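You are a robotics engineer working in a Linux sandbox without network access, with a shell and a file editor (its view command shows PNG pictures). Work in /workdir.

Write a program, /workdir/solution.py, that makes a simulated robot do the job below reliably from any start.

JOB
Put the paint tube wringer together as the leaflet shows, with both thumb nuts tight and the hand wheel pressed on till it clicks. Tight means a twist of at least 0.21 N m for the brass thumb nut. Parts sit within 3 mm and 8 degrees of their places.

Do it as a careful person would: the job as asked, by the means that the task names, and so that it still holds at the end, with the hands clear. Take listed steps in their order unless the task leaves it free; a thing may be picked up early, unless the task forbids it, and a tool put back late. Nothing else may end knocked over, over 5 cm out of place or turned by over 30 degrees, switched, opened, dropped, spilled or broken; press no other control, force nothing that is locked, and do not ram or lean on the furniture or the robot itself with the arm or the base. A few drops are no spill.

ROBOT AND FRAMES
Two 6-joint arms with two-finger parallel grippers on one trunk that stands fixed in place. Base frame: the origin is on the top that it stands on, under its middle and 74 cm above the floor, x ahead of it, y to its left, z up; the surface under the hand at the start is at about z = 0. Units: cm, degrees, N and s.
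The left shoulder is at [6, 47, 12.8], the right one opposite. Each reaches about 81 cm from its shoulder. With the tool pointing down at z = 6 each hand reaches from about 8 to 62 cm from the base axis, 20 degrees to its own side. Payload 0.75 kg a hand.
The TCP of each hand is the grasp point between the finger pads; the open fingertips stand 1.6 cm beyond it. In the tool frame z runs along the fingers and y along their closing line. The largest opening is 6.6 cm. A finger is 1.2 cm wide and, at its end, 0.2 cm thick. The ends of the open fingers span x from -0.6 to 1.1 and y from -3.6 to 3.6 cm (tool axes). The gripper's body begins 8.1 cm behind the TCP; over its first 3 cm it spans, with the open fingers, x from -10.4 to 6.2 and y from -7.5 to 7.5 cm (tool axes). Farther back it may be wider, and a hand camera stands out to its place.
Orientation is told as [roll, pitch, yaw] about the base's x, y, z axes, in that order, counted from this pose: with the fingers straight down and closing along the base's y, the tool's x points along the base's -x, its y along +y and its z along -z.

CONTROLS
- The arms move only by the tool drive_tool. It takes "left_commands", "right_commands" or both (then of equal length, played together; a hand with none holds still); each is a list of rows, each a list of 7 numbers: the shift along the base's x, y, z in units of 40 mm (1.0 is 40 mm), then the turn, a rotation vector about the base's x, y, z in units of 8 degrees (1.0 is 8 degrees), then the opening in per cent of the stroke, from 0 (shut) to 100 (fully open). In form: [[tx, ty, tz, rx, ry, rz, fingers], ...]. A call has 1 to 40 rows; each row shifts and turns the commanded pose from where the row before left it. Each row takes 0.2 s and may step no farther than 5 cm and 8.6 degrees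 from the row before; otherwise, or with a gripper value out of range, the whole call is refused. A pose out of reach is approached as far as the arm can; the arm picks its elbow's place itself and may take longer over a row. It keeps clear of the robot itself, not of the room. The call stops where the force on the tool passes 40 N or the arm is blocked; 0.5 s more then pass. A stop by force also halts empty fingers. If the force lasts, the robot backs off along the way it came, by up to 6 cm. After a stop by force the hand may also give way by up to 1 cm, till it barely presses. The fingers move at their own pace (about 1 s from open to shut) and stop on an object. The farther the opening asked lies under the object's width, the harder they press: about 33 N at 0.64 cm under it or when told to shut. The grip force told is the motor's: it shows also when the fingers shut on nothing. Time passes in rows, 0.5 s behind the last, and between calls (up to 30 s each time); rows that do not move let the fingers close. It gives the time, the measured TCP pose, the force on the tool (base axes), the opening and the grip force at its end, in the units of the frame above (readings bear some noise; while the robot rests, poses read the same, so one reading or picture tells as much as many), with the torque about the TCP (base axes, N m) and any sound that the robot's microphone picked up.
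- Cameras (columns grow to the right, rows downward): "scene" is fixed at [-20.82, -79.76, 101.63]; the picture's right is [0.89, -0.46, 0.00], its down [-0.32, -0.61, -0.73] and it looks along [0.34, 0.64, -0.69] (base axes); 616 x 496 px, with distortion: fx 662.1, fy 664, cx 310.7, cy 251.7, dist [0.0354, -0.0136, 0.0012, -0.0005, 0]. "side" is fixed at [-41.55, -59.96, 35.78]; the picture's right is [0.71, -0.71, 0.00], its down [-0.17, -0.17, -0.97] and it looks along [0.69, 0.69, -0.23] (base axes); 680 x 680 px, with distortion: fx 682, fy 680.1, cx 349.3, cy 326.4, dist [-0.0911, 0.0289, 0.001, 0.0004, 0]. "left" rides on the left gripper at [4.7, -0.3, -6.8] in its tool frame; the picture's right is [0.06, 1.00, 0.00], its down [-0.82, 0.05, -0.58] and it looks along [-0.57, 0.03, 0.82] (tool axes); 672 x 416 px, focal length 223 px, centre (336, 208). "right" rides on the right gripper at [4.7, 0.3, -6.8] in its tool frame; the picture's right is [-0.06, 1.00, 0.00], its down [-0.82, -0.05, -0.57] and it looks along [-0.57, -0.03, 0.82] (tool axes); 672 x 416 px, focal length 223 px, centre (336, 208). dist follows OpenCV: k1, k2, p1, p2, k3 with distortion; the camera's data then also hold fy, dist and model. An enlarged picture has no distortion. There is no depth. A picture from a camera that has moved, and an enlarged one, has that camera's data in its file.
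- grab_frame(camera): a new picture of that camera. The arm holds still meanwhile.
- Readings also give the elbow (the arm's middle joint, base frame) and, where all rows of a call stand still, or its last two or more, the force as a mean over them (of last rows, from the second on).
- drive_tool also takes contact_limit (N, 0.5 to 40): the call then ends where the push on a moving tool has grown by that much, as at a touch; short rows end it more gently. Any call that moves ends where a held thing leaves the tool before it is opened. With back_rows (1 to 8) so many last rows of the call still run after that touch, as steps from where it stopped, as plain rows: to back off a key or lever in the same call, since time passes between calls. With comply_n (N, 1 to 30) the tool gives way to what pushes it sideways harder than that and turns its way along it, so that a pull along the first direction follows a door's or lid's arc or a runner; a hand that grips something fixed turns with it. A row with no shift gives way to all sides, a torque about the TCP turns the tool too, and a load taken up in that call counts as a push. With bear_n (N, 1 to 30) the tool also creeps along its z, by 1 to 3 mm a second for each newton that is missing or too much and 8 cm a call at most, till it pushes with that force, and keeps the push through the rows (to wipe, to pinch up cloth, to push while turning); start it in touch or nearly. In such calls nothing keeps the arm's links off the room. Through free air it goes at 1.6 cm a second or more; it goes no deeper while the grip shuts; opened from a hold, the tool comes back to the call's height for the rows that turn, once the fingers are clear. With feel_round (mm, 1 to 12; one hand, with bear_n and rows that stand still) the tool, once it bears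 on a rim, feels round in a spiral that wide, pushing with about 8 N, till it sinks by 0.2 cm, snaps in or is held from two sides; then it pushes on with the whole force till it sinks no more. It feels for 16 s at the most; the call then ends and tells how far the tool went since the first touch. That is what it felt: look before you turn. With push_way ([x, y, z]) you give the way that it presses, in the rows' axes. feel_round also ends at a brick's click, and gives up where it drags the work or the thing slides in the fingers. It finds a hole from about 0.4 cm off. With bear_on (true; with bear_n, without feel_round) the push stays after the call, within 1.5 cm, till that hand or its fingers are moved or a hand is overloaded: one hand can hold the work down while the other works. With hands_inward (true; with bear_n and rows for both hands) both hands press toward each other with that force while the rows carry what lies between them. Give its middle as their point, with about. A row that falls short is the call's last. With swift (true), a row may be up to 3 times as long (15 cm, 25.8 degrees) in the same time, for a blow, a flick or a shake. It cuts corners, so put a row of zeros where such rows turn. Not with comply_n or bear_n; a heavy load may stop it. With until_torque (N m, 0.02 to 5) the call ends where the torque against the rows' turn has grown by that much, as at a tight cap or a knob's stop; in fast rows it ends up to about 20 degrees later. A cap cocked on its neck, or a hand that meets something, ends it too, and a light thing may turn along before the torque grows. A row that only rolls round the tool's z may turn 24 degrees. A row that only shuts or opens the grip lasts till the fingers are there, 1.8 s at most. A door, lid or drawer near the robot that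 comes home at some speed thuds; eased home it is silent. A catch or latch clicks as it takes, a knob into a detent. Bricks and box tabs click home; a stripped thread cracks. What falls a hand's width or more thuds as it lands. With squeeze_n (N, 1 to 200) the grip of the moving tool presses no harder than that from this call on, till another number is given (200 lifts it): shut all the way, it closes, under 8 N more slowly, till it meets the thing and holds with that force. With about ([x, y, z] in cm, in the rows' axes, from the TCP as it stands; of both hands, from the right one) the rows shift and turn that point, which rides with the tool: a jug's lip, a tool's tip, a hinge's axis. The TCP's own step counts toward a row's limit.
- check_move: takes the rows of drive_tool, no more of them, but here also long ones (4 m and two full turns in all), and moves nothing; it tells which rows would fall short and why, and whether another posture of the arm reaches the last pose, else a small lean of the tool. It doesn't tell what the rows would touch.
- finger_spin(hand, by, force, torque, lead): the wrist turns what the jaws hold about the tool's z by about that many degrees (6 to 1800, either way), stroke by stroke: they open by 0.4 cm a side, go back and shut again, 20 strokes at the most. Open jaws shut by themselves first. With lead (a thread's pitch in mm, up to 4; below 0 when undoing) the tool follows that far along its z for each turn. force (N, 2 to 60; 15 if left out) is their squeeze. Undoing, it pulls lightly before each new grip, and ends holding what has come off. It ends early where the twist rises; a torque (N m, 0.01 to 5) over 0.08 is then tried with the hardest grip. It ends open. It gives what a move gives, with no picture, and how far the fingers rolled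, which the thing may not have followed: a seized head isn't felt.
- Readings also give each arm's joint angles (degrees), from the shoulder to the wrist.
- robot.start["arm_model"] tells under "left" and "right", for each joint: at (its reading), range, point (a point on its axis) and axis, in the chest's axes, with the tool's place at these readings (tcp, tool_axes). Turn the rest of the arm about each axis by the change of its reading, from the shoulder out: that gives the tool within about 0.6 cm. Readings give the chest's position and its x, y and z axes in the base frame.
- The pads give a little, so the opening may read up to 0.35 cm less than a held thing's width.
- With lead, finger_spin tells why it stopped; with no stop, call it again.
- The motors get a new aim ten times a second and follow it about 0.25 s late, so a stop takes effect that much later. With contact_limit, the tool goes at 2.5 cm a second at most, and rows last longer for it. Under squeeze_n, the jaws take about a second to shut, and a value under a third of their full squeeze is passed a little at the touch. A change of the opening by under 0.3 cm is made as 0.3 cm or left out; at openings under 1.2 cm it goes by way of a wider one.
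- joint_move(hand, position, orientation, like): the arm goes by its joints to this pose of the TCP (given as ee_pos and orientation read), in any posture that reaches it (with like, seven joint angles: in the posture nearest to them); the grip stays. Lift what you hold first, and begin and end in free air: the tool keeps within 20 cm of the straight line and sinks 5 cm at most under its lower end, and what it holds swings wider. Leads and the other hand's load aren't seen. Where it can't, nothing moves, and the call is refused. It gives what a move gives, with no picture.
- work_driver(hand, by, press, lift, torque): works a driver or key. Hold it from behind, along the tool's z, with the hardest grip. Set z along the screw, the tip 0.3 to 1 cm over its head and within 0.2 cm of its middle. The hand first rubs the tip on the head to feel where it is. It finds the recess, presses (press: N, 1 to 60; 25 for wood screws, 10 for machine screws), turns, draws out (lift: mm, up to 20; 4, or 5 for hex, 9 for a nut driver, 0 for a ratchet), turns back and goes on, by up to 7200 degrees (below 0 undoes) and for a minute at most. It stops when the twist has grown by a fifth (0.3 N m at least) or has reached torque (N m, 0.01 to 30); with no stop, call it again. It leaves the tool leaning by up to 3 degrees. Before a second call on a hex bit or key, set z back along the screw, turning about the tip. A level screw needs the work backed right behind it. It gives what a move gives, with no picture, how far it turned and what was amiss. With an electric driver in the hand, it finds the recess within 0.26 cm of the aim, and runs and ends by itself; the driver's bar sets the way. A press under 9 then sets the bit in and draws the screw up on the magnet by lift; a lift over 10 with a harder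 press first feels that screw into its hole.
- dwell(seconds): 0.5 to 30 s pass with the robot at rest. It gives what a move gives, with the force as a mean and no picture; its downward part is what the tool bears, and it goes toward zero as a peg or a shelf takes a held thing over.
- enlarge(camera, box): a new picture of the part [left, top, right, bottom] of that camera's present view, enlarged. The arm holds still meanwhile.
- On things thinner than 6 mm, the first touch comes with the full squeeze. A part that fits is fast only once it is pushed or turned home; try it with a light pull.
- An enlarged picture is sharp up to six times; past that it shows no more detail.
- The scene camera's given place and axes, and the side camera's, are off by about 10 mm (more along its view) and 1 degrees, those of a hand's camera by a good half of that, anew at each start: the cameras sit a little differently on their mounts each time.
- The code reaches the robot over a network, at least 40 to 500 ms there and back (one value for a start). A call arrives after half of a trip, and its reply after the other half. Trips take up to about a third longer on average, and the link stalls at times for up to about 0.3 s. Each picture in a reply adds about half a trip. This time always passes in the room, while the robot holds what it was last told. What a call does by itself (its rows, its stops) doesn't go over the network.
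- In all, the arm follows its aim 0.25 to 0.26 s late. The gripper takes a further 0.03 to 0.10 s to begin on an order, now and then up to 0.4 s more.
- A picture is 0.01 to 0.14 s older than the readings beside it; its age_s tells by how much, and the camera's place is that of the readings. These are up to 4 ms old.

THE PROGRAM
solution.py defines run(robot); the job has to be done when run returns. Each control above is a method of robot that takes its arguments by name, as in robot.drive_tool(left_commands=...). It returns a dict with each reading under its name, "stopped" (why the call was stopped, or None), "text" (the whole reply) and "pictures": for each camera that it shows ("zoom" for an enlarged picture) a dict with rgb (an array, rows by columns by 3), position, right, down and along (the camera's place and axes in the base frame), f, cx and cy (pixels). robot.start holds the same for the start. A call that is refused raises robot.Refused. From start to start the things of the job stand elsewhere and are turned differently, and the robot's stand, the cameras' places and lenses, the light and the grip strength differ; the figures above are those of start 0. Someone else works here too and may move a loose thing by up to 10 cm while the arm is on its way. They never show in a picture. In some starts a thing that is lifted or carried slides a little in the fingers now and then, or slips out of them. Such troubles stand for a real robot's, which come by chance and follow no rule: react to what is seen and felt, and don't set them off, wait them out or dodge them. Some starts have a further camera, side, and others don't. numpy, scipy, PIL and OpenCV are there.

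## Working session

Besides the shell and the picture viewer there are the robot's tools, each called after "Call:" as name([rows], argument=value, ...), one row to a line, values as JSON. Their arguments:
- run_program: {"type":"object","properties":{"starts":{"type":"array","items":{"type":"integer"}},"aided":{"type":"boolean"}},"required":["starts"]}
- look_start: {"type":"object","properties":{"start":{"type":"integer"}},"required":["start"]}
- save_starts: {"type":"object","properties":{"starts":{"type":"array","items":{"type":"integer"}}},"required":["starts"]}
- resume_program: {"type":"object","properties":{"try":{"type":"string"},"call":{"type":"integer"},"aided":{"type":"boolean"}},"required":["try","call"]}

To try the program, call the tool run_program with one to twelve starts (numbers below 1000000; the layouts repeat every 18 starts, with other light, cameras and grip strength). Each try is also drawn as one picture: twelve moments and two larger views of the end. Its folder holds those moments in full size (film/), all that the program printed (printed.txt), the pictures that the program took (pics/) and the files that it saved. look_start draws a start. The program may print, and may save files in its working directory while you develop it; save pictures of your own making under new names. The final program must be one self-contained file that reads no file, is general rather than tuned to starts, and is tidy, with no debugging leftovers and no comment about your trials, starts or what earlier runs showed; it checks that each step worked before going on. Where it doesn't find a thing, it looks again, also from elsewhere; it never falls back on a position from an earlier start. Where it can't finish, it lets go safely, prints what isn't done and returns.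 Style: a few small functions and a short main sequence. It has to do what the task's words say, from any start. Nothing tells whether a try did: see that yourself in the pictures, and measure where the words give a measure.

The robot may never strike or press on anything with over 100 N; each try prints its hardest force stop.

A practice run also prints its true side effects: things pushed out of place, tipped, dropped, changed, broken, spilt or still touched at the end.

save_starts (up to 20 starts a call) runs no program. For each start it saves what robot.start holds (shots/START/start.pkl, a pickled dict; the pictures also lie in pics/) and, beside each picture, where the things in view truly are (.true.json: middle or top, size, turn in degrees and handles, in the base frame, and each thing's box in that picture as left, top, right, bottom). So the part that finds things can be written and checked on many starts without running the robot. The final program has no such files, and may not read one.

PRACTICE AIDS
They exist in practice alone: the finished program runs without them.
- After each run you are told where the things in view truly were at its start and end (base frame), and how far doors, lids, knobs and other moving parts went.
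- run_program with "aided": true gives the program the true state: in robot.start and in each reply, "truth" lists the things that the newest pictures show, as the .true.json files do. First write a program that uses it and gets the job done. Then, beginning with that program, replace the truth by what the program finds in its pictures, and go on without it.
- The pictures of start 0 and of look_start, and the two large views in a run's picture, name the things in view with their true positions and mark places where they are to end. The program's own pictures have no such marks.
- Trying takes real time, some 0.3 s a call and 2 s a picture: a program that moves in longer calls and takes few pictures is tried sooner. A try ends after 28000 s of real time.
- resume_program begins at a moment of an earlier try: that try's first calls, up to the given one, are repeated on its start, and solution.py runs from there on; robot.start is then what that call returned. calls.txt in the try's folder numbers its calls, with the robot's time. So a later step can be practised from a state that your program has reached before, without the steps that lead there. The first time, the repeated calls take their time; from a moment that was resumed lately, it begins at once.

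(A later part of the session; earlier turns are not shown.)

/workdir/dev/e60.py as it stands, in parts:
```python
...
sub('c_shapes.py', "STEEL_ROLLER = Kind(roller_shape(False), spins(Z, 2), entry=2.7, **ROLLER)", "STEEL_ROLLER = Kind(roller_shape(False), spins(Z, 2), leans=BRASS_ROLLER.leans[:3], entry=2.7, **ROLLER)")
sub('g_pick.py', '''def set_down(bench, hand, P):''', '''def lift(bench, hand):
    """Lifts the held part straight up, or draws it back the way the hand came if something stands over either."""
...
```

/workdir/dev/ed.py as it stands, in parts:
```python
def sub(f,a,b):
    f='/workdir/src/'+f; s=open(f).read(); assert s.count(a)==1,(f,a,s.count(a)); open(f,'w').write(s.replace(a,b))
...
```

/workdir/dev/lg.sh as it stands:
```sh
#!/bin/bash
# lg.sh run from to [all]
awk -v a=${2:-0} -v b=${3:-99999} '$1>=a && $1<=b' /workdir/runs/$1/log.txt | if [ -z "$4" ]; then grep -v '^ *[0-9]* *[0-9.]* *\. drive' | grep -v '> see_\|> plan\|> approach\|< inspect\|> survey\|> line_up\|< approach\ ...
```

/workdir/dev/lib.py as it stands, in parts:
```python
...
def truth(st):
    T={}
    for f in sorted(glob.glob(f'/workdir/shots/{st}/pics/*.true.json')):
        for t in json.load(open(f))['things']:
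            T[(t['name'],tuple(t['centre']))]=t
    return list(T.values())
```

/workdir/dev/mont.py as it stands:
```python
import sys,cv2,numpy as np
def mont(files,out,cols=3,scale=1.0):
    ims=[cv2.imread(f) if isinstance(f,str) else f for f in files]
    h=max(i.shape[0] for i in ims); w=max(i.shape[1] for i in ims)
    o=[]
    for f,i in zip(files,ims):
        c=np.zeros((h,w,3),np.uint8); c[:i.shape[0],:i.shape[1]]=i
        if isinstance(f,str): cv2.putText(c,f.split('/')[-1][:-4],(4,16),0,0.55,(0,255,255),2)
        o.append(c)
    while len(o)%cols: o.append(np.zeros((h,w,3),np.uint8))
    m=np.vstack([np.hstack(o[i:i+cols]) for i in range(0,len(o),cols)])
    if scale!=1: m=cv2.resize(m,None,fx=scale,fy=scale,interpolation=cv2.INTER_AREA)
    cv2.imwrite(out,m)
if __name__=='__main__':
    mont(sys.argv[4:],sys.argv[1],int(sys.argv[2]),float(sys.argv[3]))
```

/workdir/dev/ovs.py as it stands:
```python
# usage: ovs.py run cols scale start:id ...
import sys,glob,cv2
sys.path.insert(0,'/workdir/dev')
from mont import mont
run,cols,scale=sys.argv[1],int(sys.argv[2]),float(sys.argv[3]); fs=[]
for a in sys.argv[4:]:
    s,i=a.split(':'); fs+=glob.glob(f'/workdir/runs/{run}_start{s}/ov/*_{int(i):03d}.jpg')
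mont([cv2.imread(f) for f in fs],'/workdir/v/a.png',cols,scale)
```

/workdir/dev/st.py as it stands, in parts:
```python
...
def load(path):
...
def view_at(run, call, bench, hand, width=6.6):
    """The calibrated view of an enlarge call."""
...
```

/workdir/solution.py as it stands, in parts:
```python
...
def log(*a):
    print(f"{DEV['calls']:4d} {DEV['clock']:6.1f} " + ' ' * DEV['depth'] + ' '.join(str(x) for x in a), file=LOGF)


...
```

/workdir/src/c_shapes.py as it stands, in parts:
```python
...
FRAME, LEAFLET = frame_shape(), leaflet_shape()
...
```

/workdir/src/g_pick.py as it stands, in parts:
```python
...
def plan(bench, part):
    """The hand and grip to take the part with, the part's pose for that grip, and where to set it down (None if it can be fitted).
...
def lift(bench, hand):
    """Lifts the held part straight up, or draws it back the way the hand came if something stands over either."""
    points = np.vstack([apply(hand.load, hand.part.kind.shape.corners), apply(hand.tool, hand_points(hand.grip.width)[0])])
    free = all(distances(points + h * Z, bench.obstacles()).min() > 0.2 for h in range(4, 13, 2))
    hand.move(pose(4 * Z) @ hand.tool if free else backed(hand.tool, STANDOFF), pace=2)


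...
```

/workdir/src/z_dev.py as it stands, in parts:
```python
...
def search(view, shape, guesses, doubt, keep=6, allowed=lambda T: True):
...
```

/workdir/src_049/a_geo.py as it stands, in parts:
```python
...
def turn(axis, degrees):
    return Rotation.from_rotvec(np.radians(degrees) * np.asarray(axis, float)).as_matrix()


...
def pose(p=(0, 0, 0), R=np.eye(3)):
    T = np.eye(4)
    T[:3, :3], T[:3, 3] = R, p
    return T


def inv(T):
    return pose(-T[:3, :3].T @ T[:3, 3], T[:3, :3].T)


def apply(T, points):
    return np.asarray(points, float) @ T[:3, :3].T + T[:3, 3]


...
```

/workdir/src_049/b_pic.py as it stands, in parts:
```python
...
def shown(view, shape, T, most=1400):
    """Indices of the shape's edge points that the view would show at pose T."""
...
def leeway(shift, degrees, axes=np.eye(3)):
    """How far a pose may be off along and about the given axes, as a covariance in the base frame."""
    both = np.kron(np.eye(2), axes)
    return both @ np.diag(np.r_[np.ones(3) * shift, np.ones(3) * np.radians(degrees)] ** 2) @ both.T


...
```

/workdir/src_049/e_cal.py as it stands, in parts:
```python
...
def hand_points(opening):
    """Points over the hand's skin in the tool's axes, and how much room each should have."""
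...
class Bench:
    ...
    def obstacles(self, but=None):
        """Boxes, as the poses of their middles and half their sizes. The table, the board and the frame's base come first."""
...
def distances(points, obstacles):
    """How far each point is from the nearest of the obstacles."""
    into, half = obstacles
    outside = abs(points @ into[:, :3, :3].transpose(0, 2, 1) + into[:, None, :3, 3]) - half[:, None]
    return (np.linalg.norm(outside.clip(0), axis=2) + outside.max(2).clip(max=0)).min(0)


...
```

```bash
cd /workdir; ls -t runs | head -3; dev/lg.sh $(ls -t runs | head -1) 0 999 | grep -v see_held | head -70
```

```text
050_start142
049_start156
049_start157
 167 0.0 CHECKPOINT before steel roller real 532 cpu 2
 167 0.0 > fetch steel roller
 169 539.4 > inspect left steel roller [25.54 12.61 5.29]
 170 539.4 see STEEL 0.55 [25.72 12.35 5.09] rot [ -4.6 -67. -162.3] #1 up [0.08 0.7 0.71] no [0.19 0.21 0.55 0.53 0.55]
 170 539.4 > inspect left steel roller [27.02 17.05 5.17]
 171 539.4 see STEEL 0.30 [26.89 17.28 5.97] rot [ 7.3 -93.7 -143.6] #2 up [0.01 0.92 0.4 ] no [0.23 0.23 0.29 0.22 0.3 ]
 173 562.3 > inspect right steel roller [19.97 12.19 2.98]
 174 562.3 see STEEL 0.25 [19.96 11.98 2.88] rot [ 1. 1.1 95.3] #3 up [0. 0.02 1. ] no [0.25 0.22 0.21 0.2 0.15]
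 174 562.3 > inspect right steel roller [ 44.89 -15.16 4.62]
 175 562.3 see STEEL 0.28 [ 44.71 -15.52 4.83] rot [ 23.7 56.7 129.9] #4 up [0.04 0.74 0.67] no [0.26 0.28 0.28 0.27 0.26]
 177 585.2 > inspect right steel roller [46.19 -4.69 4.25]
 178 585.2 see STEEL 0.36 [46.95 -5.04 5.22] rot [ 0.7 90.9 151.1] #5 up [-0.03 0.88 0.47] no [0.27 0.26 0.24 0.36 0.36]
 178 585.2 > inspect right steel roller [44.54 -7.18 4.33]
 179 585.2 see STEEL 0.36 [46.6 -5.61 5.74] rot [ -3.2 89.1 151.4] #6 up [-0.07 0.87 0.49] no [0.28 0.3 0.26 0.28 0.36]
 179 585.2 > inspect right steel roller [32.92 -5.34 6.36]
 180 585.2 see STEEL 0.19 [33.1 -4.62 5.65] rot [ 26.7 -44.5 -104.1] #7 up [0.05 0.7 0.71] no [0.15 0.15 0.19 0.19 0.14]
 182 612.4 > inspect left steel roller [47.28 8.73 4.74]
 183 612.4 see STEEL 0.40 [47.15 8.91 4.63] rot [27.4 49.3 78. ] #8 up [-0.25 0.74 0.62] no [0.18 0.19 0.4 0.22 0.27]
 183 612.4 > inspect left steel roller [43.59 1.57 4.9 ]
 184 612.4 see STEEL 0.34 [44.76 1.53 5.65] rot [52.1 46.4 80.4] #9 up [0.06 0.89 0.45] no [0.25 0.3 0.26 0.34 0.34]
 184 612.4 > inspect left steel roller [46.65 0.8 4.82]
 185 612.4 see STEEL 0.43 [44.7 2.23 4.08] rot [ 14. 53.9 130.7] #10 up [-0.07 0.68 0.73] no [0. 0.14 0.43 0.38 0.34]
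 188 640.4 > inspect right steel roller [46.27 -3.99 4.32]
 189 640.4 see STEEL 0.27 [46.25 -4.68 4.73] rot [ -14.1 -60.7 -167.6] #11 up [0.15 0.63 0.76] no [0. 0. 0.27 0.25 0.24]
 189 640.4 > inspect right steel roller [ 45.14 -15.66 4.88]
 190 640.4 see STEEL 0.31 [ 45.34 -16.39 4.73] rot [ 10. 71.9 148.1] #12 up [-0.01 0.79 0.62] no [0. 0. 0.31 0.28 0.27]
 190 640.4 > inspect right steel roller [46.46 -1.07 4.96]
 191 640.4 see STEEL 0.29 [45.57 -0.27 5.81] rot [72.4 -1.6 8.4] #13 up [0.1 0.95 0.3 ] no [0.26 0.27 0.26 0.27 0.29]
 197 683.5 > inspect right steel roller [43.51 -7.95 4.35]
 198 683.5 see STEEL 0.47 [43.36 -8.59 4.3 ] rot [44.3 30.8 55.1] #14 up [-0.07 0.78 0.62] no [0.24 0.26 0.47 0.28 0.34]
 198 683.5 > inspect right steel roller [45.76 -8.5 4.88]
 199 683.5 see STEEL 0.33 [44.91 -8.76 2.04] rot [-15.1 -0.2 -13. ] #15 up [ 0.03 -0.26 0.97] no [0.26 0.33 0.28 0.28 0.26]
 199 683.5 > inspect right steel roller [ 42.2 -21.18 4.54]
 200 683.5 see STEEL 0.25 [ 41.58 -20.25 3.2 ] rot [ 7.9 2.2 -6.1] #16 up [-0.05 0.13 0.99] no [0.23 0.21 0.25 0.25 0.24]
 203 710.4 > inspect left steel roller [25.56 12.51 4.79]
 204 710.4 see STEEL 0.65 [25.5 12.85 4.73] rot [ 19.2 -62.4 -156. ] #17 up [-0.14 0.7 0.7 ] OK [0.24 0.19 0.64 0.65 0.32]
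 204 710.4 < survey None cpu 147.6
 204 710.4 < plan (left,grip(w2.48 z[ 0. 0.5 -0.87] p[ 0. -0.35 0.61] False),[25.5 12.85 4.96],[ 8. 12. 1.24]) cpu 0.4
 205 729.4 > inspect left steel roller [25.5 12.85 4.73]
 206 729.4 see STEEL 0.62 [25.63 12.66 4.97] rot [ 18. -64. -156.] #18 up [-0.12 0.71 0.7 ] OK [0.26 0.62 0.27 0.63 0.34 0.63 0.63]
 206 729.4 > grasp left steel roller grip(w2.48 z[ 0. 0.5 -0.87] p[ 0. -0.35 0.61] False) [25.63 12.66 4.97]
 208 734.3 see STEEL 0.64 [25.65 12.69 4.96] rot [-44.1 -13.9 11.3] #19
 209 735.8 nudge [ 0.2 -0.11 0.07] -> [-0.04 0.1 -0.03] 1 calls
 211 738.6 > lift left
 213 740.4 see STEEL 0.68 [24.4 13.89 11.24] rot [-42.5 -13.6 11.5] #20
 213 740.4 > set_down left [ 8. 12. 1.24]
 215 745.6 see STEEL 0.66 [ 8.22 12.25 3.88] rot [ 3.9 -1. 30. ] #21
 218 750.2 > inspect left steel roller [ 8.03 12.05 1.53]
 219 750.2 see STEEL 0.61 [ 7.87 11.98 1.21] rot [ 0.1 0.4 30. ] #22 up [-0.01 0. 1. ] OK [0.61 0.61 0.61 0.32 0.51 0.26 0.61]
 219 750.2 < set_down None cpu 3.9
 219 750.2 < plan (left,grip(w2.48 z[ 0. 0. -1.] p[0. 0. 0.7] True),[ 7.87 11.98 1.25],None) cpu 0.3
 220 758.7 > inspect left steel roller [ 7.87 11.98 1.21]
 221 758.7 see STEEL 0.66 [ 7.87 12.03 1.2 ] rot [ 0. -0.3 29.9] #23 up [ 0. -0. 1.] OK [0.66 0.66 0.67 0.29 0.34 0.26 0.67]
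 221 758.7 > grasp left steel roller grip(w2.48 z[ 0. 0. -1.] p[0. 0. 0.7] True) [ 7.87 12.03 1.2 ]
 223 764.5 see STEEL 0.67 [ 7.91 12.04 1.22] rot [-0. 0.3 30. ] #24
 225 767.4 > lift left
 227 768.8 see STEEL 0.66 [ 7.91 11.87 5.29] rot [-0. 0.2 29.9] #25
 227 768.8 CHECKPOINT holding steel roller real 1002 cpu 163
 227 768.8 > slide_in left
 230 774.6 see STEEL 0.57 [26.11 3.68 13.39] rot [ 0.7 0. -0.7] #26
 230 774.6 see STEEL 0.57 [26.11 3.68 13.39] rot [ 0.7 -0. -0.7] #27
 230 774.6 see STEEL 0.49 [26.08 3.64 13.19] rot [-2.7 0.9 -0.1] #28
 231 774.6 see FRAME 0.77 [24.12 3.81 -0.03] rot [-0.1 0.3 -0.2] #29
 231 774.6 see BRIDGED 0.57 [24.02 3.72 -0.28] rot [-0.3 -0. -0.3] #30
 233 778.5 see STEEL 0.62 [25.99 4.08 12.19] rot [ 3.2 0.4 -1. ] #31
 234 778.5 see FRAME 0.78 [24.12 3.84 0.04] rot [-0.1 0.3 -0.2] #32
 234 778.5 see BRIDGED 0.56 [24.14 3.81 0.09] rot [-1.1 -0.1 0.1] #33
 235 781.0 nudge [ 0.2 -0.27 -0. 0.08 -0.26 -0. ] -> [ 0.09 0.03 -0. 0.03 0.04 -0. ] 1 calls
 235 781.0 > creep_in left
 236 786.6 bear 5 [-0.04 -0.06 3.64] [ 2.5 -0. -0.4] -> [-0.04 0.09 0.08] [ 2.2 -0. -0.1] F [1.34, -1.91, 3.57] HEARD 
```

```bash
cd /workdir/dev; cat q1.py; cat > q2.py <<'EOF'
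from st import *
from multiprocessing import Pool
def free(bench, part, hand, grip, P):
    T=P@grip.pose
    points = np.vstack([apply(P, part.kind.shape.corners), apply(T, hand_points(grip.width)[0])])
    return min(distances(points + h * Z, bench.obstacles(part)).min() for h in range(4, 13, 2))
def one(path):
    b=load(path); out=[]
    for p in b.parts:
        if p.fitted: continue
        if p.pose is None: out.append('?'); p.fitted=True; continue
        w=plan(b,p)
        out.append('rake' if w is None else f'{free(b,p,*w[:3]):.1f}')
        p.fitted=True
    return path,out
if __name__=='__main__':
    b=load('049_start157/ck_324.pkl'); p=b.parts[7]; p.pose=pose([23.06,3.16,2.69]); w=plan(b,p); print(free(b,p,*w[:3]), w[0].name, (w[2]@w[1].pose)[:3,2])
    paths=[]
    for d in sorted(glob.glob('/workdir/runs/04[89]_start*')):
        c=min(glob.glob(d+'/ck_*.pkl'),key=lambda f:int(f.split('_')[-1][:-4])); paths.append(c[14:])
    with Pool(8) as pool:
        for r in pool.imap(one,paths): print(*r)
EOF
nproc; time OMP_NUM_THREADS=1 python3 q2.py
```

```text
from st import *
import lib
from multiprocessing import Pool
def setup(lay,rng=None):
    b=load('044_start66/ck_54.pkl'); tr=truth(lay)
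    f=[t for t in tr if t['name']=='wringer frame'][0]; b.frame=pose([*f['centre'][:2],0],turn(Z,f['yaw']+90))
    l=[t for t in tr if t['name']=='wringer leaflet'][0]; b.leaflet=pose([*l['centre'][:2],0],turn(Z,l['yaw']+90))
    used=[]
    for p in b.parts:
        t=[t for t in tr if t['name'].endswith(p.name) and not any(t is u for u in used) and not any(np.allclose(t['centre'],u['centre'],atol=.5) for u in used)][0]; used.append(t)
        R=turn(Z,t['yaw']+90)
        if 'roller' in p.name: R=np.eye(3)
        if 'wheel' in p.name: R=turn(Z,t['yaw']-150+WY)@turn(X,53) if t['tilt']>20 else np.eye(3)
        p.pose=pose(t['centre'],R)
    for h in b.hands.values():
        h.offsets=np.zeros(6) if rng is None else rng.normal(0,1,6)*np.radians([2,.7,.7,3,2,2]); h.slack=np.zeros(6); h.q=h.solve(station(h)); h.reply=dict(stopped=None); h.opening=6.6
    return b
WY=90
def run1(lay):
    b=setup(lay,np.random.default_rng(lay)); out=[]; rec=[]
    def drive(self,aims,**k):
        for a in aims: rec.append((self,a))
        self.q=aims[-1]-0*self.slack
    Hand.drive=drive
    def report():
        worst=dict(pole=99,hand=99,lim=0,arms=99); qs={h:None for h in b.hands.values()}
        for h,q in rec:
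            T=h.at(q); w=backed(T,WRIST)[:3,3]
            worst['pole']=min(worst['pole'],np.hypot(*np.linspace(h.shoulder,w,40)[:,:2].T).min())
            worst['hand']=min(worst['hand'],np.hypot(*apply(T,hand_points(6.6)[0])[:,:2].T).min())
            worst['lim']=max(worst['lim'],np.degrees(q[4]))
        rec.clear(); return ' '.join(f'{k} {v:.0f}' for k,v in worst.items() if (k=='pole' and v<7) or (k=='hand' and v<5) or (k=='lim' and v>119))
    for p in b.parts:
        s=''
        for n in range(4):
            w=plan(b,p)
            if w is None: s+=' NOPLAN'; break
            h,g,P,later=w; s+=f' {h.name[0]}{between((P@g.pose)[:3,2],-Z):.0f}'
            visit(b,h,backed(P@g.pose,STANDOFF)); h.move(P@g.pose); h.move(pose(4*Z)@h.tool)
            if later is None:
                visit(b,h,backed(b.frame@p.place@g.pose,5)); break
            h.travel(pose(3*Z)@later@g.pose); h.move(later@g.pose); h.move(backed(h.tool,STANDOFF)); p.pose=b.lying(p.kind,later[:3,3],onto(later[:3,2],Z)@later[:3,:3]); s+=f'>{later[:2,3].round()}'
        p.fitted=True; r=report()
        out.append(f'{p.name.split()[-1][:2]}{s}'+(f' !{r} at {P[:2,3].round()}' if r else ''))
    return f'{lay:2d} '+' | '.join(out)
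if __name__=='__main__':
    for r in Pool(2).imap(run1,range(18)): print(r)
2
-0.2757898578121193 left [ 0.68 -0.18 -0.71]
048_start123/ck_72.pkl ['4.1', '2.2', '4.2', '4.7', '4.2', '4.0', '4.3', '4.0', '4.0', '2.4', '2.1']
048_start124/ck_52.pkl ['4.3', '1.4', '4.2', '4.6', '4.2', '4.2', '4.4', '4.0', '3.7', '3.8', '4.2']
048_start125/ck_53.pkl ['4.3', '3.9', '3.9', '4.4', '4.4', '4.3', '4.5', '2.7', '4.1', '4.0', '2.9']
048_start126/ck_55.pkl ['4.3', '2.0', '3.8', '4.5', '4.3', '4.1', '4.2', '1.8', '4.0', '3.6', '3.8']
048_start127/ck_49.pkl ['4.3', '3.8', '4.1', '4.4', '4.3', '4.2', '4.3', '2.2', '2.6', '4.0', '2.7']
048_start128/ck_55.pkl ['4.2', '1.9', '1.7', '4.7', '4.2', '4.1', '4.0', '2.3', '3.7', '3.2', '2.0']
048_start129/ck_72.pkl ['4.1', '2.9', '2.2', '4.5', '4.0', '3.4', '4.2', '2.2', '4.0', '3.1', '4.0']
048_start130/ck_55.pkl ['4.3', '2.6', '4.3', '4.3', '4.2', '4.4', '4.4', '2.5', '4.3', '3.5', '3.8']
048_start131/ck_103.pkl ['4.3', '3.7', '1.3', '4.4', '2.3', '4.0', '4.3', '2.5', '4.0', '2.9', '3.9']
048_start134/ck_84.pkl ['4.2', '3.8', '4.1', '4.3', '3.4', '4.0', '3.2', '3.5', '2.5', '2.2', '3.6']
048_start135/ck_58.pkl ['4.2', '4.2', '4.3', '4.5', '4.3', '3.6', 'rake', '3.1', '3.9', '3.5', '4.1']
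048_start140/ck_52.pkl ['4.3', '2.6', '4.2', '4.4', '3.8', '4.0', '4.5', '1.8', '4.0', '4.0', '4.0']
049_start141/ck_76.pkl ['4.0', '2.3', '4.1', '4.5', '4.3', '4.0', '4.3', '4.0', '4.0', '2.7', '2.1']
049_start142/ck_79.pkl ['4.2', '1.3', '4.0', '4.5', '4.1', '4.2', '4.6', '4.0', '3.6', '3.9', '4.2']
049_start144/ck_51.pkl ['4.4', '2.7', '3.9', '4.5', '4.4', '4.1', '4.5', '1.8', '4.1', '3.5', '3.7']
049_start146/ck_96.pkl ['4.5', '2.0', '1.9', '4.3', '4.2', '4.1', '4.1', '2.4', '3.6', '3.1', '2.1']
049_start147/ck_58.pkl ['4.2', '2.8', '2.2', '4.6', '4.0', '3.6', '4.4', '2.2', '4.0', '3.2', '4.0']
049_start150/ck_105.pkl ['4.2', '3.8', '4.2', '4.7', '4.0', '3.5', '4.4', '2.4', '4.0', '2.9', '2.5']
049_start151/ck_53.pkl ['4.3', '2.6', '3.7', '4.2', '4.2', '4.1', '4.4', '2.0', '4.0', '4.0', '4.0']
049_start152/ck_48.pkl ['4.3', '4.0', '3.4', '4.4', '3.3', '4.0', '3.1', '3.9', '3.2', '2.2', '3.5']
049_start154/ck_58.pkl ['4.3', '3.9', '3.0', '4.3', '3.1', '4.2', '4.4', '4.0', '4.0', '2.4', '4.0']
049_start155/ck_67.pkl ['4.3', '4.0', '2.5', '4.4', '4.0', '3.6', '4.4', '2.1', '3.0', '3.7', '3.6']
049_start156/ck_52.pkl ['4.3', '2.8', '3.7', '4.4', '3.9', '4.1', '4.5', '3.5', '2.8', '2.2', '4.0']
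049_start157/ck_79.pkl ['4.1', '2.4', '2.1', '4.6', '4.2', '4.2', '4.3', '4.0', '2.2', '3.3', '2.0']
real	2m14.124s
user	4m21.119s
sys	0m0.389s
```

```bash
cd /workdir; dev/lg.sh 048_start135 0 999 | grep -A14 "before bridge plate" | cut -c1-200; cd dev; cat > e61.py <<'EOF'
from ed import *
sub('g_pick.py', "bench.obstacles()).min() > 0.2 for h", "bench.obstacles()).min() > 0.6 for h")
EOF
PYTHONPATH=. python3 e61.py; grep -n "ray(" ../src/[a-y]*.py; grep -n "\.ray\b" ../src/*.py *.py | head
```

```text
 220 675.3 CHECKPOINT before bridge plate real 2033 cpu 298
 220 675.3 > fetch bridge plate
 220 675.3 > rake bridge plate
 220 675.3 > way_to_rake bridge plate
 220 675.3 < way_to_rake (left,[50.23 19.93 5.62],[-4. 0. 0.]) cpu 3.7
 221 686.6 > inspect left bridge plate [51.15 19.93 3.06]
 222 686.6 see PLATE 0.57 [49.23 18.13 1.86] rot [-159.3 -11.4 70.7] #119 up [-0.73 -0.14 -0.67] OK [0.23 0.27 0.25 0.47 0.22 0.26 0.54 0.33 0.35 0.57 0.34 0.4 0.54 0.49]
 222 686.6 > way_to_rake bridge plate
 222 686.6 < way_to_rake (left,[48.31 11.39 1.91],[0. 5.5 0. ]) cpu 2.1
 223 704.2 > inspect left bridge plate [49.23 18.13 1.86]
 224 704.2 see PLATE 0.49 [51.31 17.67 2.18] rot [ 87. 18.7 -150.2] #120 up [-0.87 -0.14 0.48] no [0.26 0. 0.29 0.29 0.26 0.39 0.49 0.45 0.44 0.36 0.36 0.47 0.31 0.29]
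 226 721.7 bear 3 48.39653969178383 11.382637164158396 1.98912066311021 -> 48.405134562199 11.392226779494314 1.768363236809627 F [0.29, -1.88, 7.88] HEARD 
 229 734.4 > inspect left bridge plate [49.23 21.98 1.86] 4
 230 734.4 see PLATE 0.48 [48.36 17.53 1.21] rot [ 1.1 30.5 -1. ] #121 up [-0.51 0.01 0.86] no [0.25 0.3 0.27 0.19 0.48 0.45 0.45 0.41 0.4 0.46 0.36 0.37]
 230 734.4 < rake None cpu 37.0
../src/a_geo.py:24:    return Rotation.from_rotvec(np.radians(degrees) * np.asarray(axis, float)).as_matrix()
../src/a_geo.py:42:    return np.asarray(points, float) @ T[:3, :3].T + T[:3, 3]
../src/a_geo.py:67:    return np.array([(a, b, c) for a in x for b in y for c in z], float)
../src/b_pic.py:7:        self.rgb, self.camera, self.eye, self.cover = np.ascontiguousarray(picture['rgb']), camera, camera[:3, 3], list(cover)
../src/b_pic.py:8:        self.f, self.centre = picture['f'], np.array([picture['cx'], picture['cy']]) - 0.5
../src/b_pic.py:9:        self.size = np.array(self.rgb.shape[1::-1])
../src/b_pic.py:22:    def ray(self, pixel):
../src/b_pic.py:23:        d = (np.asarray(pixel, float) - self.centre) / self.f
../src/b_pic.py:100:        for sigma in reach * np.array([0.6, 0.5, 0.4, 0.3, 0.3]):
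../src/b_pic.py:119:    return np.array(maps)
../src/b_pic.py:151:    fits = [fit(view, shape, T, doubt, np.maximum(scale * np.array([4, 2.5, 1.5, 1, 0]), 2.5)) for T in starts]
../src/c_shapes.py:15:            bodies.append(np.vstack([box(SLOT_X + e * np.array([0.645, 2.19]), (y - 0.495, y + 0.495), (BASE_TOP, POST_TOP - 0.23)),
../src/c_shapes.py:16:                                     box(SLOT_X + e * np.array([0.83, 2.19]), (y - 0.41, y + 0.41), (POST_TOP,))]))
../src/c_shapes.py:28:        return box(x, s * (width / 2 + np.array(y)), (z,))
../src/c_shapes.py:123:            if not found or np.einsum('fij,tij->ft', found, R @ np.array(self.twins)).max() < 2.999:
../src/d_kin.py:5:FLANGE = np.array([[0, 0, 1.0], [0, 1, 0], [-1, 0, 0]])
../src/d_kin.py:8:STIFFNESS, IDLE_TORQUE = np.degrees([1.7, 1.7, 1.7, 0.55, 0.55, 0.17]), np.array([0, -0.7, -0.25, 0, 0, 0])  # N m a radian, N m
../src/d_kin.py:9:FOCAL, PICTURE, CRUISE = 223, np.array([672, 416]), 19.0
../src/d_kin.py:49:    return np.array([swing, -lift, bend, np.arctan2(M[1, 0], -M[2, 0]), np.arccos(np.clip(M[0, 0], -1, 1)), np.arctan2(M[0, 1], M[0, 2])])
../src/d_kin.py:56:        self.robot, self.listen, self.name, self.side, self.shoulder = robot, listen, name, side, np.array([6, 47 * side, 12.8])
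../src/d_kin.py:117:        force, torque = np.array(self.reply[self.name + '_contact_force']), np.array(self.reply[self.name + '_ft_torque'])
../src/d_kin.py:119:        work = np.array([force @ (T - here)[:3, 3] / 100 + torque @ rotvec(T[:3, :3] @ here[:3, :3].T) for T in moved])
../src/d_kin.py:191:        return np.array([apply(self.at(self.q + 1e-5 * e), points) - apply(self.tool, points) for e in np.eye(6)]) / 1e-5
../src/d_kin.py:201:        light = max(np.array([[1, 0, 0, 0, 1, 1], [1, 0, 0, 1, 0, 1]]), key=lambda chosen: np.linalg.svd(effect(chosen))[1][1])
../src/e_cal.py:8:    depth = np.array([0, 0.4, 0.9, 1.6, 2.4, 3.4, 4.6, 6, 7.5])
../src/e_cal.py:9:    sections = [box(np.array([-1, 0, 1]) * min(0.6 + 0.32 * d, 2.6), s * (opening / 2 + np.array([0.08 * d, 0.2 + 0.44 * d])), (FINGERTIP - d,))
../src/e_cal.py:59:        return np.array([inv(T) for T, _ in boxes]), np.array([half for _, half in boxes])
../src/g_pick.py:53:    grid = np.array([p + Z * bench.floor(p) for p in grid if len({bench.floor(p + r) for r in ring}) == 1])
../src/g_pick.py:108:    for way in np.array(spins(Z, 12)) @ X:
../src/h_fit.py:22:def astray(bench, part, T):
../src/h_fit.py:57:        if astray(bench, part, hand.load) > ASKEW:
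../src/h_fit.py:96:        lodged = n == 0 and shortfall(bench, part, hand.load) < part.kind.entry and astray(bench, part, hand.load) < 0.4
../src/h_fit.py:99:        if creep_in(bench, hand) or astray(bench, part, hand.load) < 0.55 + 0.15 * n and feel_in(bench, hand):
../src/h_fit.py:112:    part.fitted = agrees > 0.54 and shortfall(bench, part, T) < kind.loose + 0.3 and astray(bench, part, T) < ASKEW and kind is not WHEEL
bundle.py:45:    c=uv.mean(0); a,b=unit(view.ray(c)),unit(view.ray(c+d))
geo.py:247:            a, b = unit(view.ray(middle)), unit(view.ray(middle + scale * shifts[score.argmax()]))
```

```bash
cd /workdir; dev/lg.sh 048_start135 0 60 | grep -A1 "inspect.*plate" | cut -c1-220;  dev/lg.sh 048_start135 230 245 | grep -A1 "inspect.*plate" | cut -c1-220; id=$(dev/lg.sh 048_start135 0 60 | grep "see PLATE" | grep OK | sed 's/.*#\([0-9]*\).*/\1/' | head -1); python3 dev/ovs.py 048 2 1 135:$id 135:119; grep -h " see .* up .* OK" runs/04[89]_start*/log.txt | awk '{print $4, $5, $0}' | sed 's/  */ /g' | python3 -c "
import sys,re,collections
import numpy as np
d=collections.defaultdict(list)
for l in sys.stdin:
    k,a=l.split()[:2]; up=np.array(re.search(r'up \[([^\]]*)\]',l).group(1).split(),float)
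    lean=abs(up).max()<0.97
    d[k,lean].append(float(a))
for k in sorted(d): print(k,len(d[k]),np.sort(d[k])[:14])
"
```

```text
 28 90.6 > inspect left bridge plate [52.13 20.33 2.15]
 29 90.6 see PLATE 0.86 [51.15 19.93 3.06] rot [161.4 -21.3 4.7] #11 up [ 0.09 0.28 -0.95] OK [0.18 0.27 0.11 0.2 0.57 0.47 0.41 0.48 0.45 0.66 0.6 0.86]
 232 751.0 > inspect left bridge plate [39.82 29.11 1.27]
 233 751.0 see PLATE 0.80 [39.61 29.22 1.15] rot [-0.5 -0.4 0.2] #122 up [ 0.01 -0.01 1. ] OK [0.8 0.15 0.48]
--
 234 769.3 > inspect left bridge plate [39.61 29.22 1.15]
 235 769.3 see PLATE 0.83 [39.57 28.87 1.72] rot [0.3 0.7 0.2] #123 up [-0.01 0. 1. ] OK [0.83 0.2 0.46 0.83]
('BED', np.False_) 90 [0.68 0.7  0.72 0.73 0.73 0.74 0.74 0.74 0.74 0.74 0.75 0.76 0.76 0.76]
('BED', np.True_) 4 [0.8  0.82 0.83 0.88]
('BLOCK', np.False_) 308 [0.57 0.58 0.59 0.6  0.6  0.6  0.62 0.63 0.63 0.64 0.64 0.64 0.64 0.65]
('BLOCK', np.True_) 18 [0.67 0.68 0.7  0.72 0.72 0.73 0.73 0.76 0.77 0.78 0.79 0.79 0.79 0.79]
('BRASS', np.False_) 52 [0.58 0.62 0.64 0.65 0.66 0.66 0.67 0.67 0.68 0.68 0.69 0.69 0.69 0.69]
('NUT', np.False_) 190 [0.6  0.63 0.66 0.66 0.67 0.67 0.67 0.67 0.67 0.67 0.67 0.68 0.68 0.68]
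('NUT', np.True_) 2 [0.51 0.52]
('PLATE', np.False_) 52 [0.68 0.69 0.69 0.69 0.7  0.71 0.71 0.72 0.72 0.74 0.74 0.75 0.76 0.76]
('PLATE', np.True_) 2 [0.57 0.86]
('STEEL', np.False_) 52 [0.55 0.59 0.59 0.59 0.59 0.59 0.59 0.59 0.59 0.59 0.6  0.6  0.61 0.61]
('WHEEL', np.False_) 33 [0.63 0.66 0.67 0.68 0.68 0.69 0.69 0.69 0.69 0.72 0.72 0.73 0.76 0.76]
('WHEEL', np.True_) 14 [0.58 0.59 0.63 0.63 0.68 0.7  0.7  0.72 0.73 0.73 0.73 0.74 0.75 0.8 ]
```

View /workdir/v/a.png

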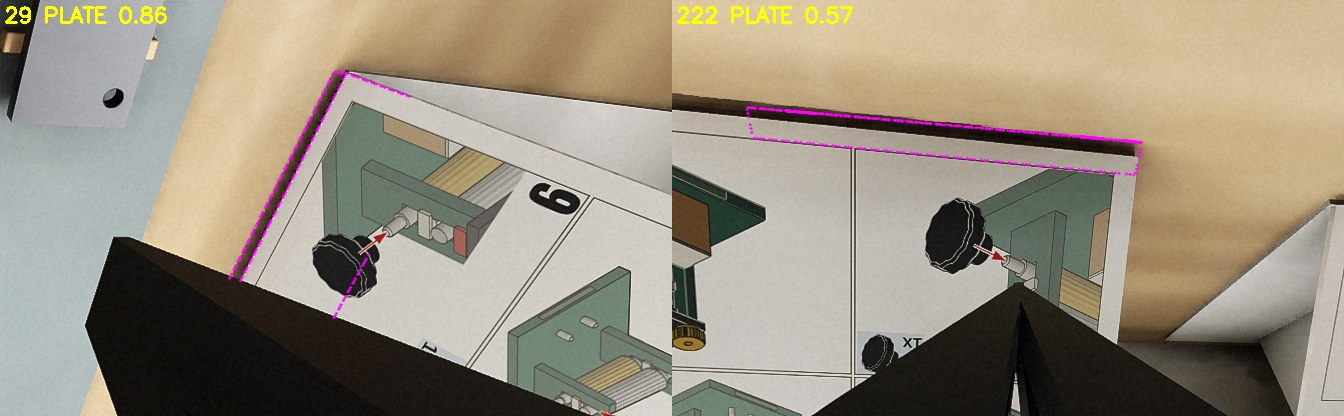

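```bash
cd /workdir/dev; grep -n "def truth" -A8 lib.py st.py ov*.py 2>/dev/null | head -20; cat > q3.py <<'EOF'
from st import *
import lib
for d in sorted(glob.glob('/workdir/runs/04[789]_start*')):
    c=min(glob.glob(d+'/ck_*.pkl'),key=lambda f:int(f.split('_')[-1][:-4])); b=load(c[14:]); lay=int(d.split('start')[1])%18
    tr=truth(lay); l=[t for t in tr if t['name']=='wringer leaflet'][0]; L=pose([*l['centre'][:2],0],turn(Z,l['yaw']+90))
    foot=apply(inv(b.leaflet),apply(L,[[-9.65,-21,0],[-9.65,21,0]]))
    near=max(apply(inv(b.leaflet)@p.pose,p.kind.shape.corners)[:,0].max() for p in b.parts if p.pose is not None)
    print(d[14:],lay,foot[:,:2].ravel().round(1),round(near,1),(inv(b.frame)@L)[:2,3].round(1))
EOF
python3 q3.py
```

```text
lib.py:21:def truth(st):
lib.py-22-    T={}
lib.py-23-    for f in sorted(glob.glob(f'/workdir/shots/{st}/pics/*.true.json')):
lib.py-24-        for t in json.load(open(f))['things']:
lib.py-25-            T[(t['name'],tuple(t['centre']))]=t
lib.py-26-    return list(T.values())
047_start100 10 [-10.7 -20.8  -9.4  21.2] -14.8 [29.7  0.8]
047_start101 11 [ -9.8 -20.8  -9.2  21.1] -14.6 [30.1 -6.6]
047_start107 17 [ -9.6 -21.4 -11.6  20.6] -14.6 [30.6 -4.4]
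047_start108 0 [-10.2 -21.2  -8.4  20.7] -10.8 [29.4 -2.5]
047_start111 3 [ -9.9 -21.9 -10.   20.1] -12.1 [30.3 -4.8]
047_start112 4 [ -9.7 -22.1 -12.3  19.8] -6.6 [29.1  1. ]
047_start114 6 [-10.1 -15.6 -10.   26.4] -16.2 [29.8 -7. ]
047_start115 7 [ -9.1 -20.2 -11.2  21.8] -10.5 [29.3  1.4]
047_start116 8 [ -9.8 -20.9  -8.9  21.1] -13.2 [27.7 -0. ]
047_start122 14 [-10.4 -22.4  -9.3  19.6] -13.0 [30.1 -8.4]
047_start92 2 [-10.9 -22.5 -10.4  19.5] -13.5 [29.9 -2.3]
047_start99 9 [-10.  -20.8  -8.9  21.2] -5.5 [30.1 -5.1]
048_start123 15 [ -8.4 -21.   -7.2  20.9] -14.9 [32.2  2.2]
048_start124 16 [-10.8 -21.3 -10.6  20.7] -13.6 [30.5 -9.7]
048_start125 17 [-10.1 -21.1 -10.1  20.9] -15.2 [30.6 -4.4]
048_start126 0 [-10.2 -21.3  -9.1  20.6] -10.7 [29.5 -2.5]
048_start127 1 [-10.7 -22.8  -9.6  19.2] -14.8 [ 28.8 -11.1]
048_start128 2 [-10.7 -22.4 -10.2  19.6] -13.6 [30.  -2.1]
048_start129 3 [ -9.9 -21.2  -9.6  20.8] -11.9 [30.4 -5.1]
048_start130 4 [ -9.9 -22.1 -11.9  19.8] -6.9 [29.1  0.8]
048_start131 5 [-10.1 -22.   -9.5  20. ] -14.5 [31.4 -2.7]
048_start134 8 [-10.3 -20.5  -7.3  21.4] -12.7 [27.9  0.2]
048_start135 9 [ -9.9 -21.  -10.8  20.9] -4.9 [30.1 -5.1]
048_start140 14 [-10.6 -22.   -9.8  20. ] -13.6 [30.  -8.2]
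049_start141 15 [ -8.6 -20.9  -7.7  21. ] -15.4 [32.1  2.3]
049_start142 16 [-10.2 -22.9 -10.3  19.1] -13.1 [30.7 -9.5]
049_start144 0 [-10.5 -21.2  -9.1  20.7] -11.0 [29.4 -2.6]
049_start146 2 [-10.7 -22.6 -10.4  19.4] -13.8 [29.9 -2.3]
049_start147 3 [-10.  -14.4  -9.4  27.6] -12.2 [30.4 -4.9]
049_start150 6 [-10.1 -17.5  -9.4  24.5] -15.9 [29.8 -7.3]
049_start151 7 [ -9.  -20.3 -11.3  21.6] -10.4 [29.4  1.4]
049_start152 8 [-10.5 -20.4  -7.5  21.5] -12.5 [27.9  0.2]
049_start154 10 [-10.5 -20.7  -8.8  21.2] -13.9 [29.8  0.7]
049_start155 11 [ -9.2 -14.1  -9.8  27.9] -13.9 [30.2 -6.4]
049_start156 12 [-10.  -20.9 -11.1  21.1] -15.7 [29.1 -0.4]
049_start157 13 [-10.3 -22.3 -10.   19.7] -16.3 [30.8 -2.2]
```

```bash
cd /workdir/dev; cat > q3.py <<'EOF'
from st import *
for d in sorted(glob.glob('/workdir/runs/04[789]_start*')):
    c=min(glob.glob(d+'/ck_*.pkl'),key=lambda f:int(f.split('_')[-1][:-4])); b=load(c[14:]); lay=int(d.split('start')[1])%18
    for p in b.parts:
        if p.pose is not None:
            c=apply(inv(b.leaflet)@p.pose,p.kind.shape.corners)
            if c[:,0].max()>-11.5: print(d[14:],lay,p.name,p.pose[:3,3].round(1),c[c[:,0].argmax()].round(1), abs(c[:,1]).min().round(1))
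EOF
python3 q3.py
```

```text
047_start108 0 hand wheel [ 47.1 -21.2   2. ] [-10.8 -28.    0.5] 25.4
047_start112 4 hand wheel [ 46.9 -22.1   1.9] [ -6.6 -34.8   0.1] 32.8
047_start115 7 hand wheel [ 43.4 -17.6   2.1] [-10.5 -27.4   1.9] 24.6
047_start99 9 hand wheel [ 50.  -23.4   1.5] [ -5.5 -28.    1.2] 25.4
048_start126 0 hand wheel [ 47.  -21.2   2. ] [-10.7 -28.1   0.4] 25.5
048_start130 4 hand wheel [ 46.9 -22.1   1.9] [ -6.9 -34.8   0.2] 32.8
048_start135 9 bridge plate [51.1 19.9  3.1] [-6.9 20.2  2. ] 9.4
048_start135 9 hand wheel [ 50.1 -23.3   1.7] [ -4.9 -28.    1. ] 25.4
049_start144 0 hand wheel [ 47.1 -21.2   1.8] [-11.  -28.1   0.2] 25.4
049_start151 7 hand wheel [ 43.4 -17.6   2.1] [-10.4 -27.5   1.7] 24.8
```

```bash
cd /workdir; for s in 047_start114 049_start147 049_start150 049_start155 048_start129 048_start135; do dev/lg.sh $s 0 40 | grep "see LEAF" | sed "s/^/$s /"; done; python3 dev/ovs.py 049 2 1 $(for s in 147 150 155 151; do echo $s:$(dev/lg.sh 049_start$s 0 40 | grep "see LEAF" | tail -1 | sed 's/.*#\([0-9]*\).*/\1/'); done)
```

```text
047_start114  24 84.5 see LEAFLET 0.88 [58.45 -8.57 0.06] rot [ 0. -0. -3.8] #9
049_start147  24 75.4 see LEAFLET 0.77 [54.04 -7.46 0.03] rot [ 0.1 0. -1.2] #9
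049_start150  24 70.8 see LEAFLET 0.88 [58.29 -6.51 0.07] rot [ 0. -0. -3.1] #9
049_start155  26 80.2 see LEAFLET 0.70 [58.21 -4.92 0.01] rot [ 0.1 0. -2.8] #9
048_start129  26 82.3 see LEAFLET 0.70 [54.2 -0.7 -0.03] rot [-0.2 0.2 -1.7] #9
048_start135  24 82.4 see LEAFLET 0.88 [59.88 3.68 -0.09] rot [-2. 0.8 -5.3] #9
```

View /workdir/v/a.png

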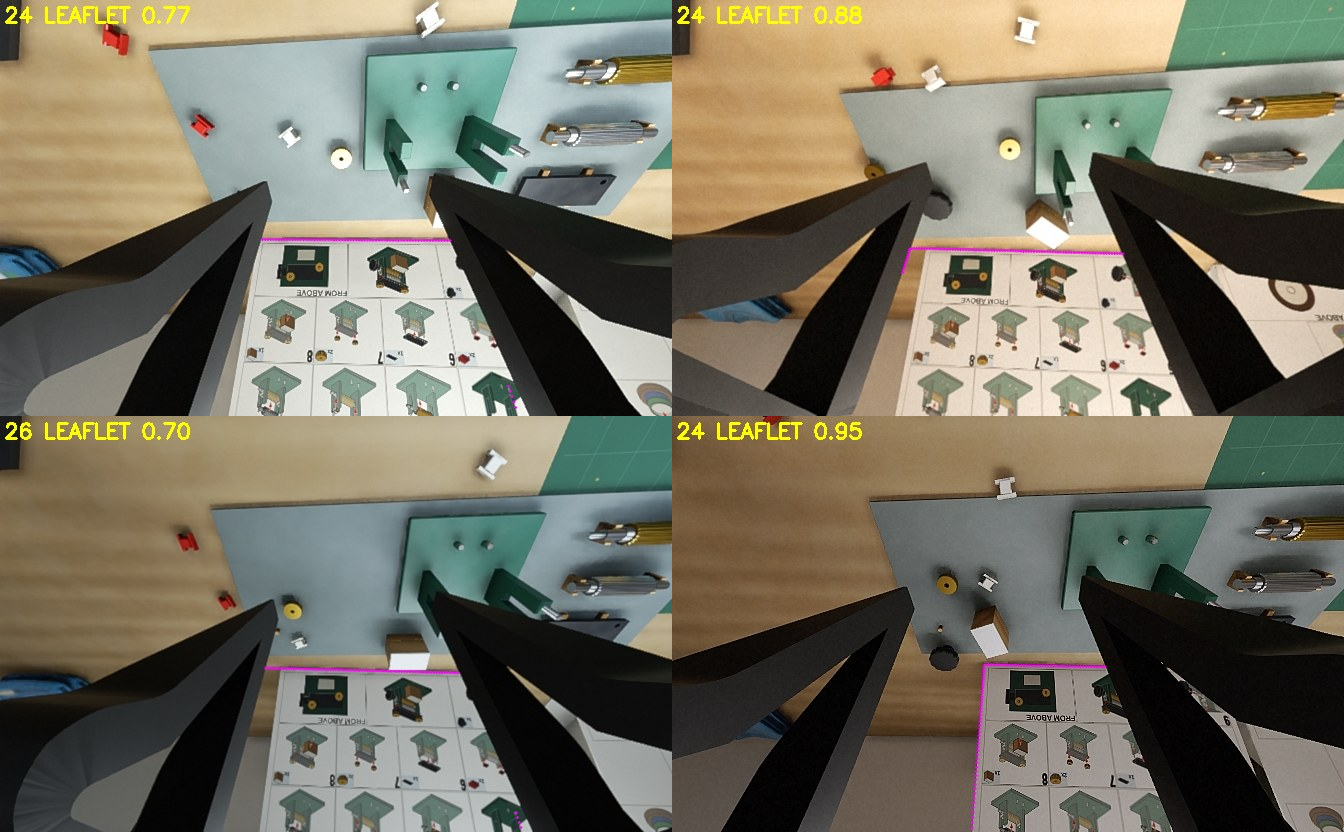

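```bash
cd /workdir/dev; cat > q4.py <<'EOF'
from st import *
from multiprocessing import Pool
def one(d):
    c=min(glob.glob(d+'/ck_*.pkl'),key=lambda f:int(f.split('_')[-1][:-4])); b=load(c[14:]); lay=int(d.split('start')[1])%18
    call=[int(l.split()[0]) for l in open(d+'/log.txt') if 'see LEAFLET' in l][0]
    view,tool=view_at(d[14:],call,b,b.hands['right'])
    tr=truth(lay); l=[t for t in tr if t['name']=='wringer leaflet'][0]; L=pose([*l['centre'][:2],0],turn(Z,l['yaw']+90))
    guesses = [b.frame @ pose([x, e, 0], turn(Z, a)) for x in range(26, 39, 3) for e in range(-18, 13, 5) for a in range(-12, 13, 4)]
    side=lambda T:(LEAFLET.points[shown(view,LEAFLET,T),1]<-20.9).sum()
    out=f'{d[14:]} {lay} true side {side(L)} '
    for n in (-1,12,20):
        a,T=search(view, LEAFLET, guesses, leeway((2.5, 3, 0.3), (0.5, 0.5, 3)),allowed=lambda T:side(T)>n)
        out+=f' | {a:.2f} n{side(T)} {(apply(inv(T),apply(L,[-9.65,-21,0]))[:2]+[9.65,21]).round(1)}'
    return out
if __name__=='__main__':
    for r in Pool(2).imap(one,sorted(glob.glob('/workdir/runs/04[789]_start*'))): print(r)
EOF
time OMP_NUM_THREADS=1 python3 q4.py
```

```text
047_start100 10 true side 47  | 0.84 n46 [-1.2  0.3] | 0.84 n46 [-1.2  0.3] | 0.84 n46 [-1.2  0.3]
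047_start101 11 true side 47  | 0.82 n45 [-0.   0.3] | 0.82 n45 [-0.   0.3] | 0.82 n45 [-0.   0.3]
047_start107 17 true side 48  | 0.86 n46 [-0.4 -0.4] | 0.86 n46 [-0.4 -0.4] | 0.86 n46 [-0.4 -0.4]
047_start108 0 true side 46  | 0.81 n45 [-0.6 -0. ] | 0.81 n45 [-0.6 -0. ] | 0.81 n45 [-0.6 -0. ]
047_start111 3 true side 49  | 0.58 n48 [-0.5 -0.8] | 0.58 n48 [-0.5 -0.8] | 0.58 n48 [-0.5 -0.8]
047_start112 4 true side 46  | 0.78 n90 [-0.4 -1.1] | 0.78 n90 [-0.4 -1.1] | 0.78 n90 [-0.4 -1.1]
047_start114 6 true side 46  | 0.88 n8 [-0.9  5.7] | 0.65 n45 [-1.  -0.4] | 0.65 n45 [-1.  -0.4]
047_start115 7 true side 47  | 0.94 n46 [0.3 1. ] | 0.94 n46 [0.3 1. ] | 0.94 n46 [0.3 1. ]
047_start116 8 true side 49  | 0.71 n47 [-0.5  0.3] | 0.71 n47 [-0.5  0.3] | 0.71 n47 [-0.5  0.3]
047_start122 14 true side 47  | 0.62 n46 [-1.  -1.1] | 0.62 n46 [-1.  -1.1] | 0.62 n46 [-1.  -1.1]
047_start92 2 true side 45  | 0.64 n0 [-1.6 13.4] | 0.61 n44 [-1.6 -1.4] | 0.61 n44 [-1.6 -1.4]
047_start99 9 true side 48  | 0.81 n46 [-0.5  0.3] | 0.81 n46 [-0.5  0.3] | 0.81 n46 [-0.5  0.3]
048_start123 15 true side 46  | 0.76 n45 [1.  0.1] | 0.76 n45 [1.  0.1] | 0.76 n45 [1.  0.1]
048_start124 16 true side 0  | 0.71 n1 [-1.5 -0.1] | 0.54 n42 [-2.4  0.3] | 0.57 n48 [-1.6 -4.6]
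048_start125 17 true side 47  | 0.81 n45 [-0.9  0. ] | 0.81 n45 [-0.9  0. ] | 0.81 n45 [-0.9  0. ]
048_start126 0 true side 46  | 0.88 n44 [-0.4 -0.4] | 0.88 n44 [-0.4 -0.4] | 0.88 n44 [-0.4 -0.4]
048_start127 1 true side 45  | 0.62 n44 [-1.5 -1.5] | 0.62 n44 [-1.5 -1.5] | 0.62 n44 [-1.5 -1.5]
048_start128 2 true side 46  | 0.62 n46 [-1.3 -1.1] | 0.62 n46 [-1.3 -1.1] | 0.62 n46 [-1.3 -1.1]
048_start129 3 true side 4  | 0.67 n32 [-0.3 -0.1] | 0.67 n32 [-0.3 -0.1] | 0.67 n32 [-0.3 -0.1]
048_start130 4 true side 47  | 0.77 n93 [-0.4 -1.1] | 0.77 n93 [-0.4 -1.1] | 0.77 n93 [-0.4 -1.1]
048_start131 5 true side 47  | 0.61 n47 [-0.7 -0.8] | 0.61 n47 [-0.7 -0.8] | 0.61 n47 [-0.7 -0.8]
048_start134 8 true side 49  | 0.65 n48 [-0.8  0.7] | 0.65 n48 [-0.8  0.7] | 0.65 n48 [-0.8  0.7]
048_start135 9 true side 46  | 0.88 n44 [-0.3  0. ] | 0.88 n44 [-0.3  0. ] | 0.88 n44 [-0.3  0. ]
048_start140 14 true side 45  | 0.56 n45 [-1.2 -1. ] | 0.56 n45 [-1.2 -1. ] | 0.56 n45 [-1.2 -1. ]
049_start141 15 true side 46  | 0.76 n44 [0.7 0.1] | 0.76 n44 [0.7 0.1] | 0.76 n44 [0.7 0.1]
049_start142 16 true side 0  | 0.48 n0 [-0.7 -1.6] | 0.62 n47 [-0.5 -4.8] | 0.62 n47 [-0.5 -4.8]
049_start144 0 true side 44  | 0.75 n43 [-1.3 -0.1] | 0.75 n43 [-1.3 -0.1] | 0.75 n43 [-1.3 -0.1]
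049_start146 2 true side 47  | 0.65 n47 [-1.5 -1.3] | 0.65 n47 [-1.5 -1.3] | 0.65 n47 [-1.5 -1.3]
049_start147 3 true side 45  | 0.56 n47 [-0.8 -0.3] | 0.56 n47 [-0.8 -0.3] | 0.56 n47 [-0.8 -0.3]
049_start150 6 true side 47  | 0.67 n10 [-0.9  3.6] | 0.63 n45 [-2.7  1.1] | 0.63 n45 [-2.7  1.1]
049_start151 7 true side 46  | 0.95 n45 [0.4 0.7] | 0.95 n45 [0.4 0.7] | 0.95 n45 [0.4 0.7]
049_start152 8 true side 50  | 0.68 n48 [-0.8  0.7] | 0.68 n48 [-0.8  0.7] | 0.68 n48 [-0.8  0.7]
049_start154 10 true side 44  | 0.82 n43 [-1.3  0.5] | 0.82 n43 [-1.3  0.5] | 0.82 n43 [-1.3  0.5]
049_start155 11 true side 46  | 0.68 n45 [-1.  1.] | 0.68 n45 [-1.  1.] | 0.68 n45 [-1.  1.]
049_start156 12 true side 48  | 0.93 n47 [-0.6  0.1] | 0.93 n47 [-0.6  0.1] | 0.93 n47 [-0.6  0.1]
049_start157 13 true side 48  | 0.57 n47 [-1.2 -0.9] | 0.57 n47 [-1.2 -0.9] | 0.57 n47 [-1.2 -0.9]
real	0m12.229s
user	0m22.516s
sys	0m0.224s
```

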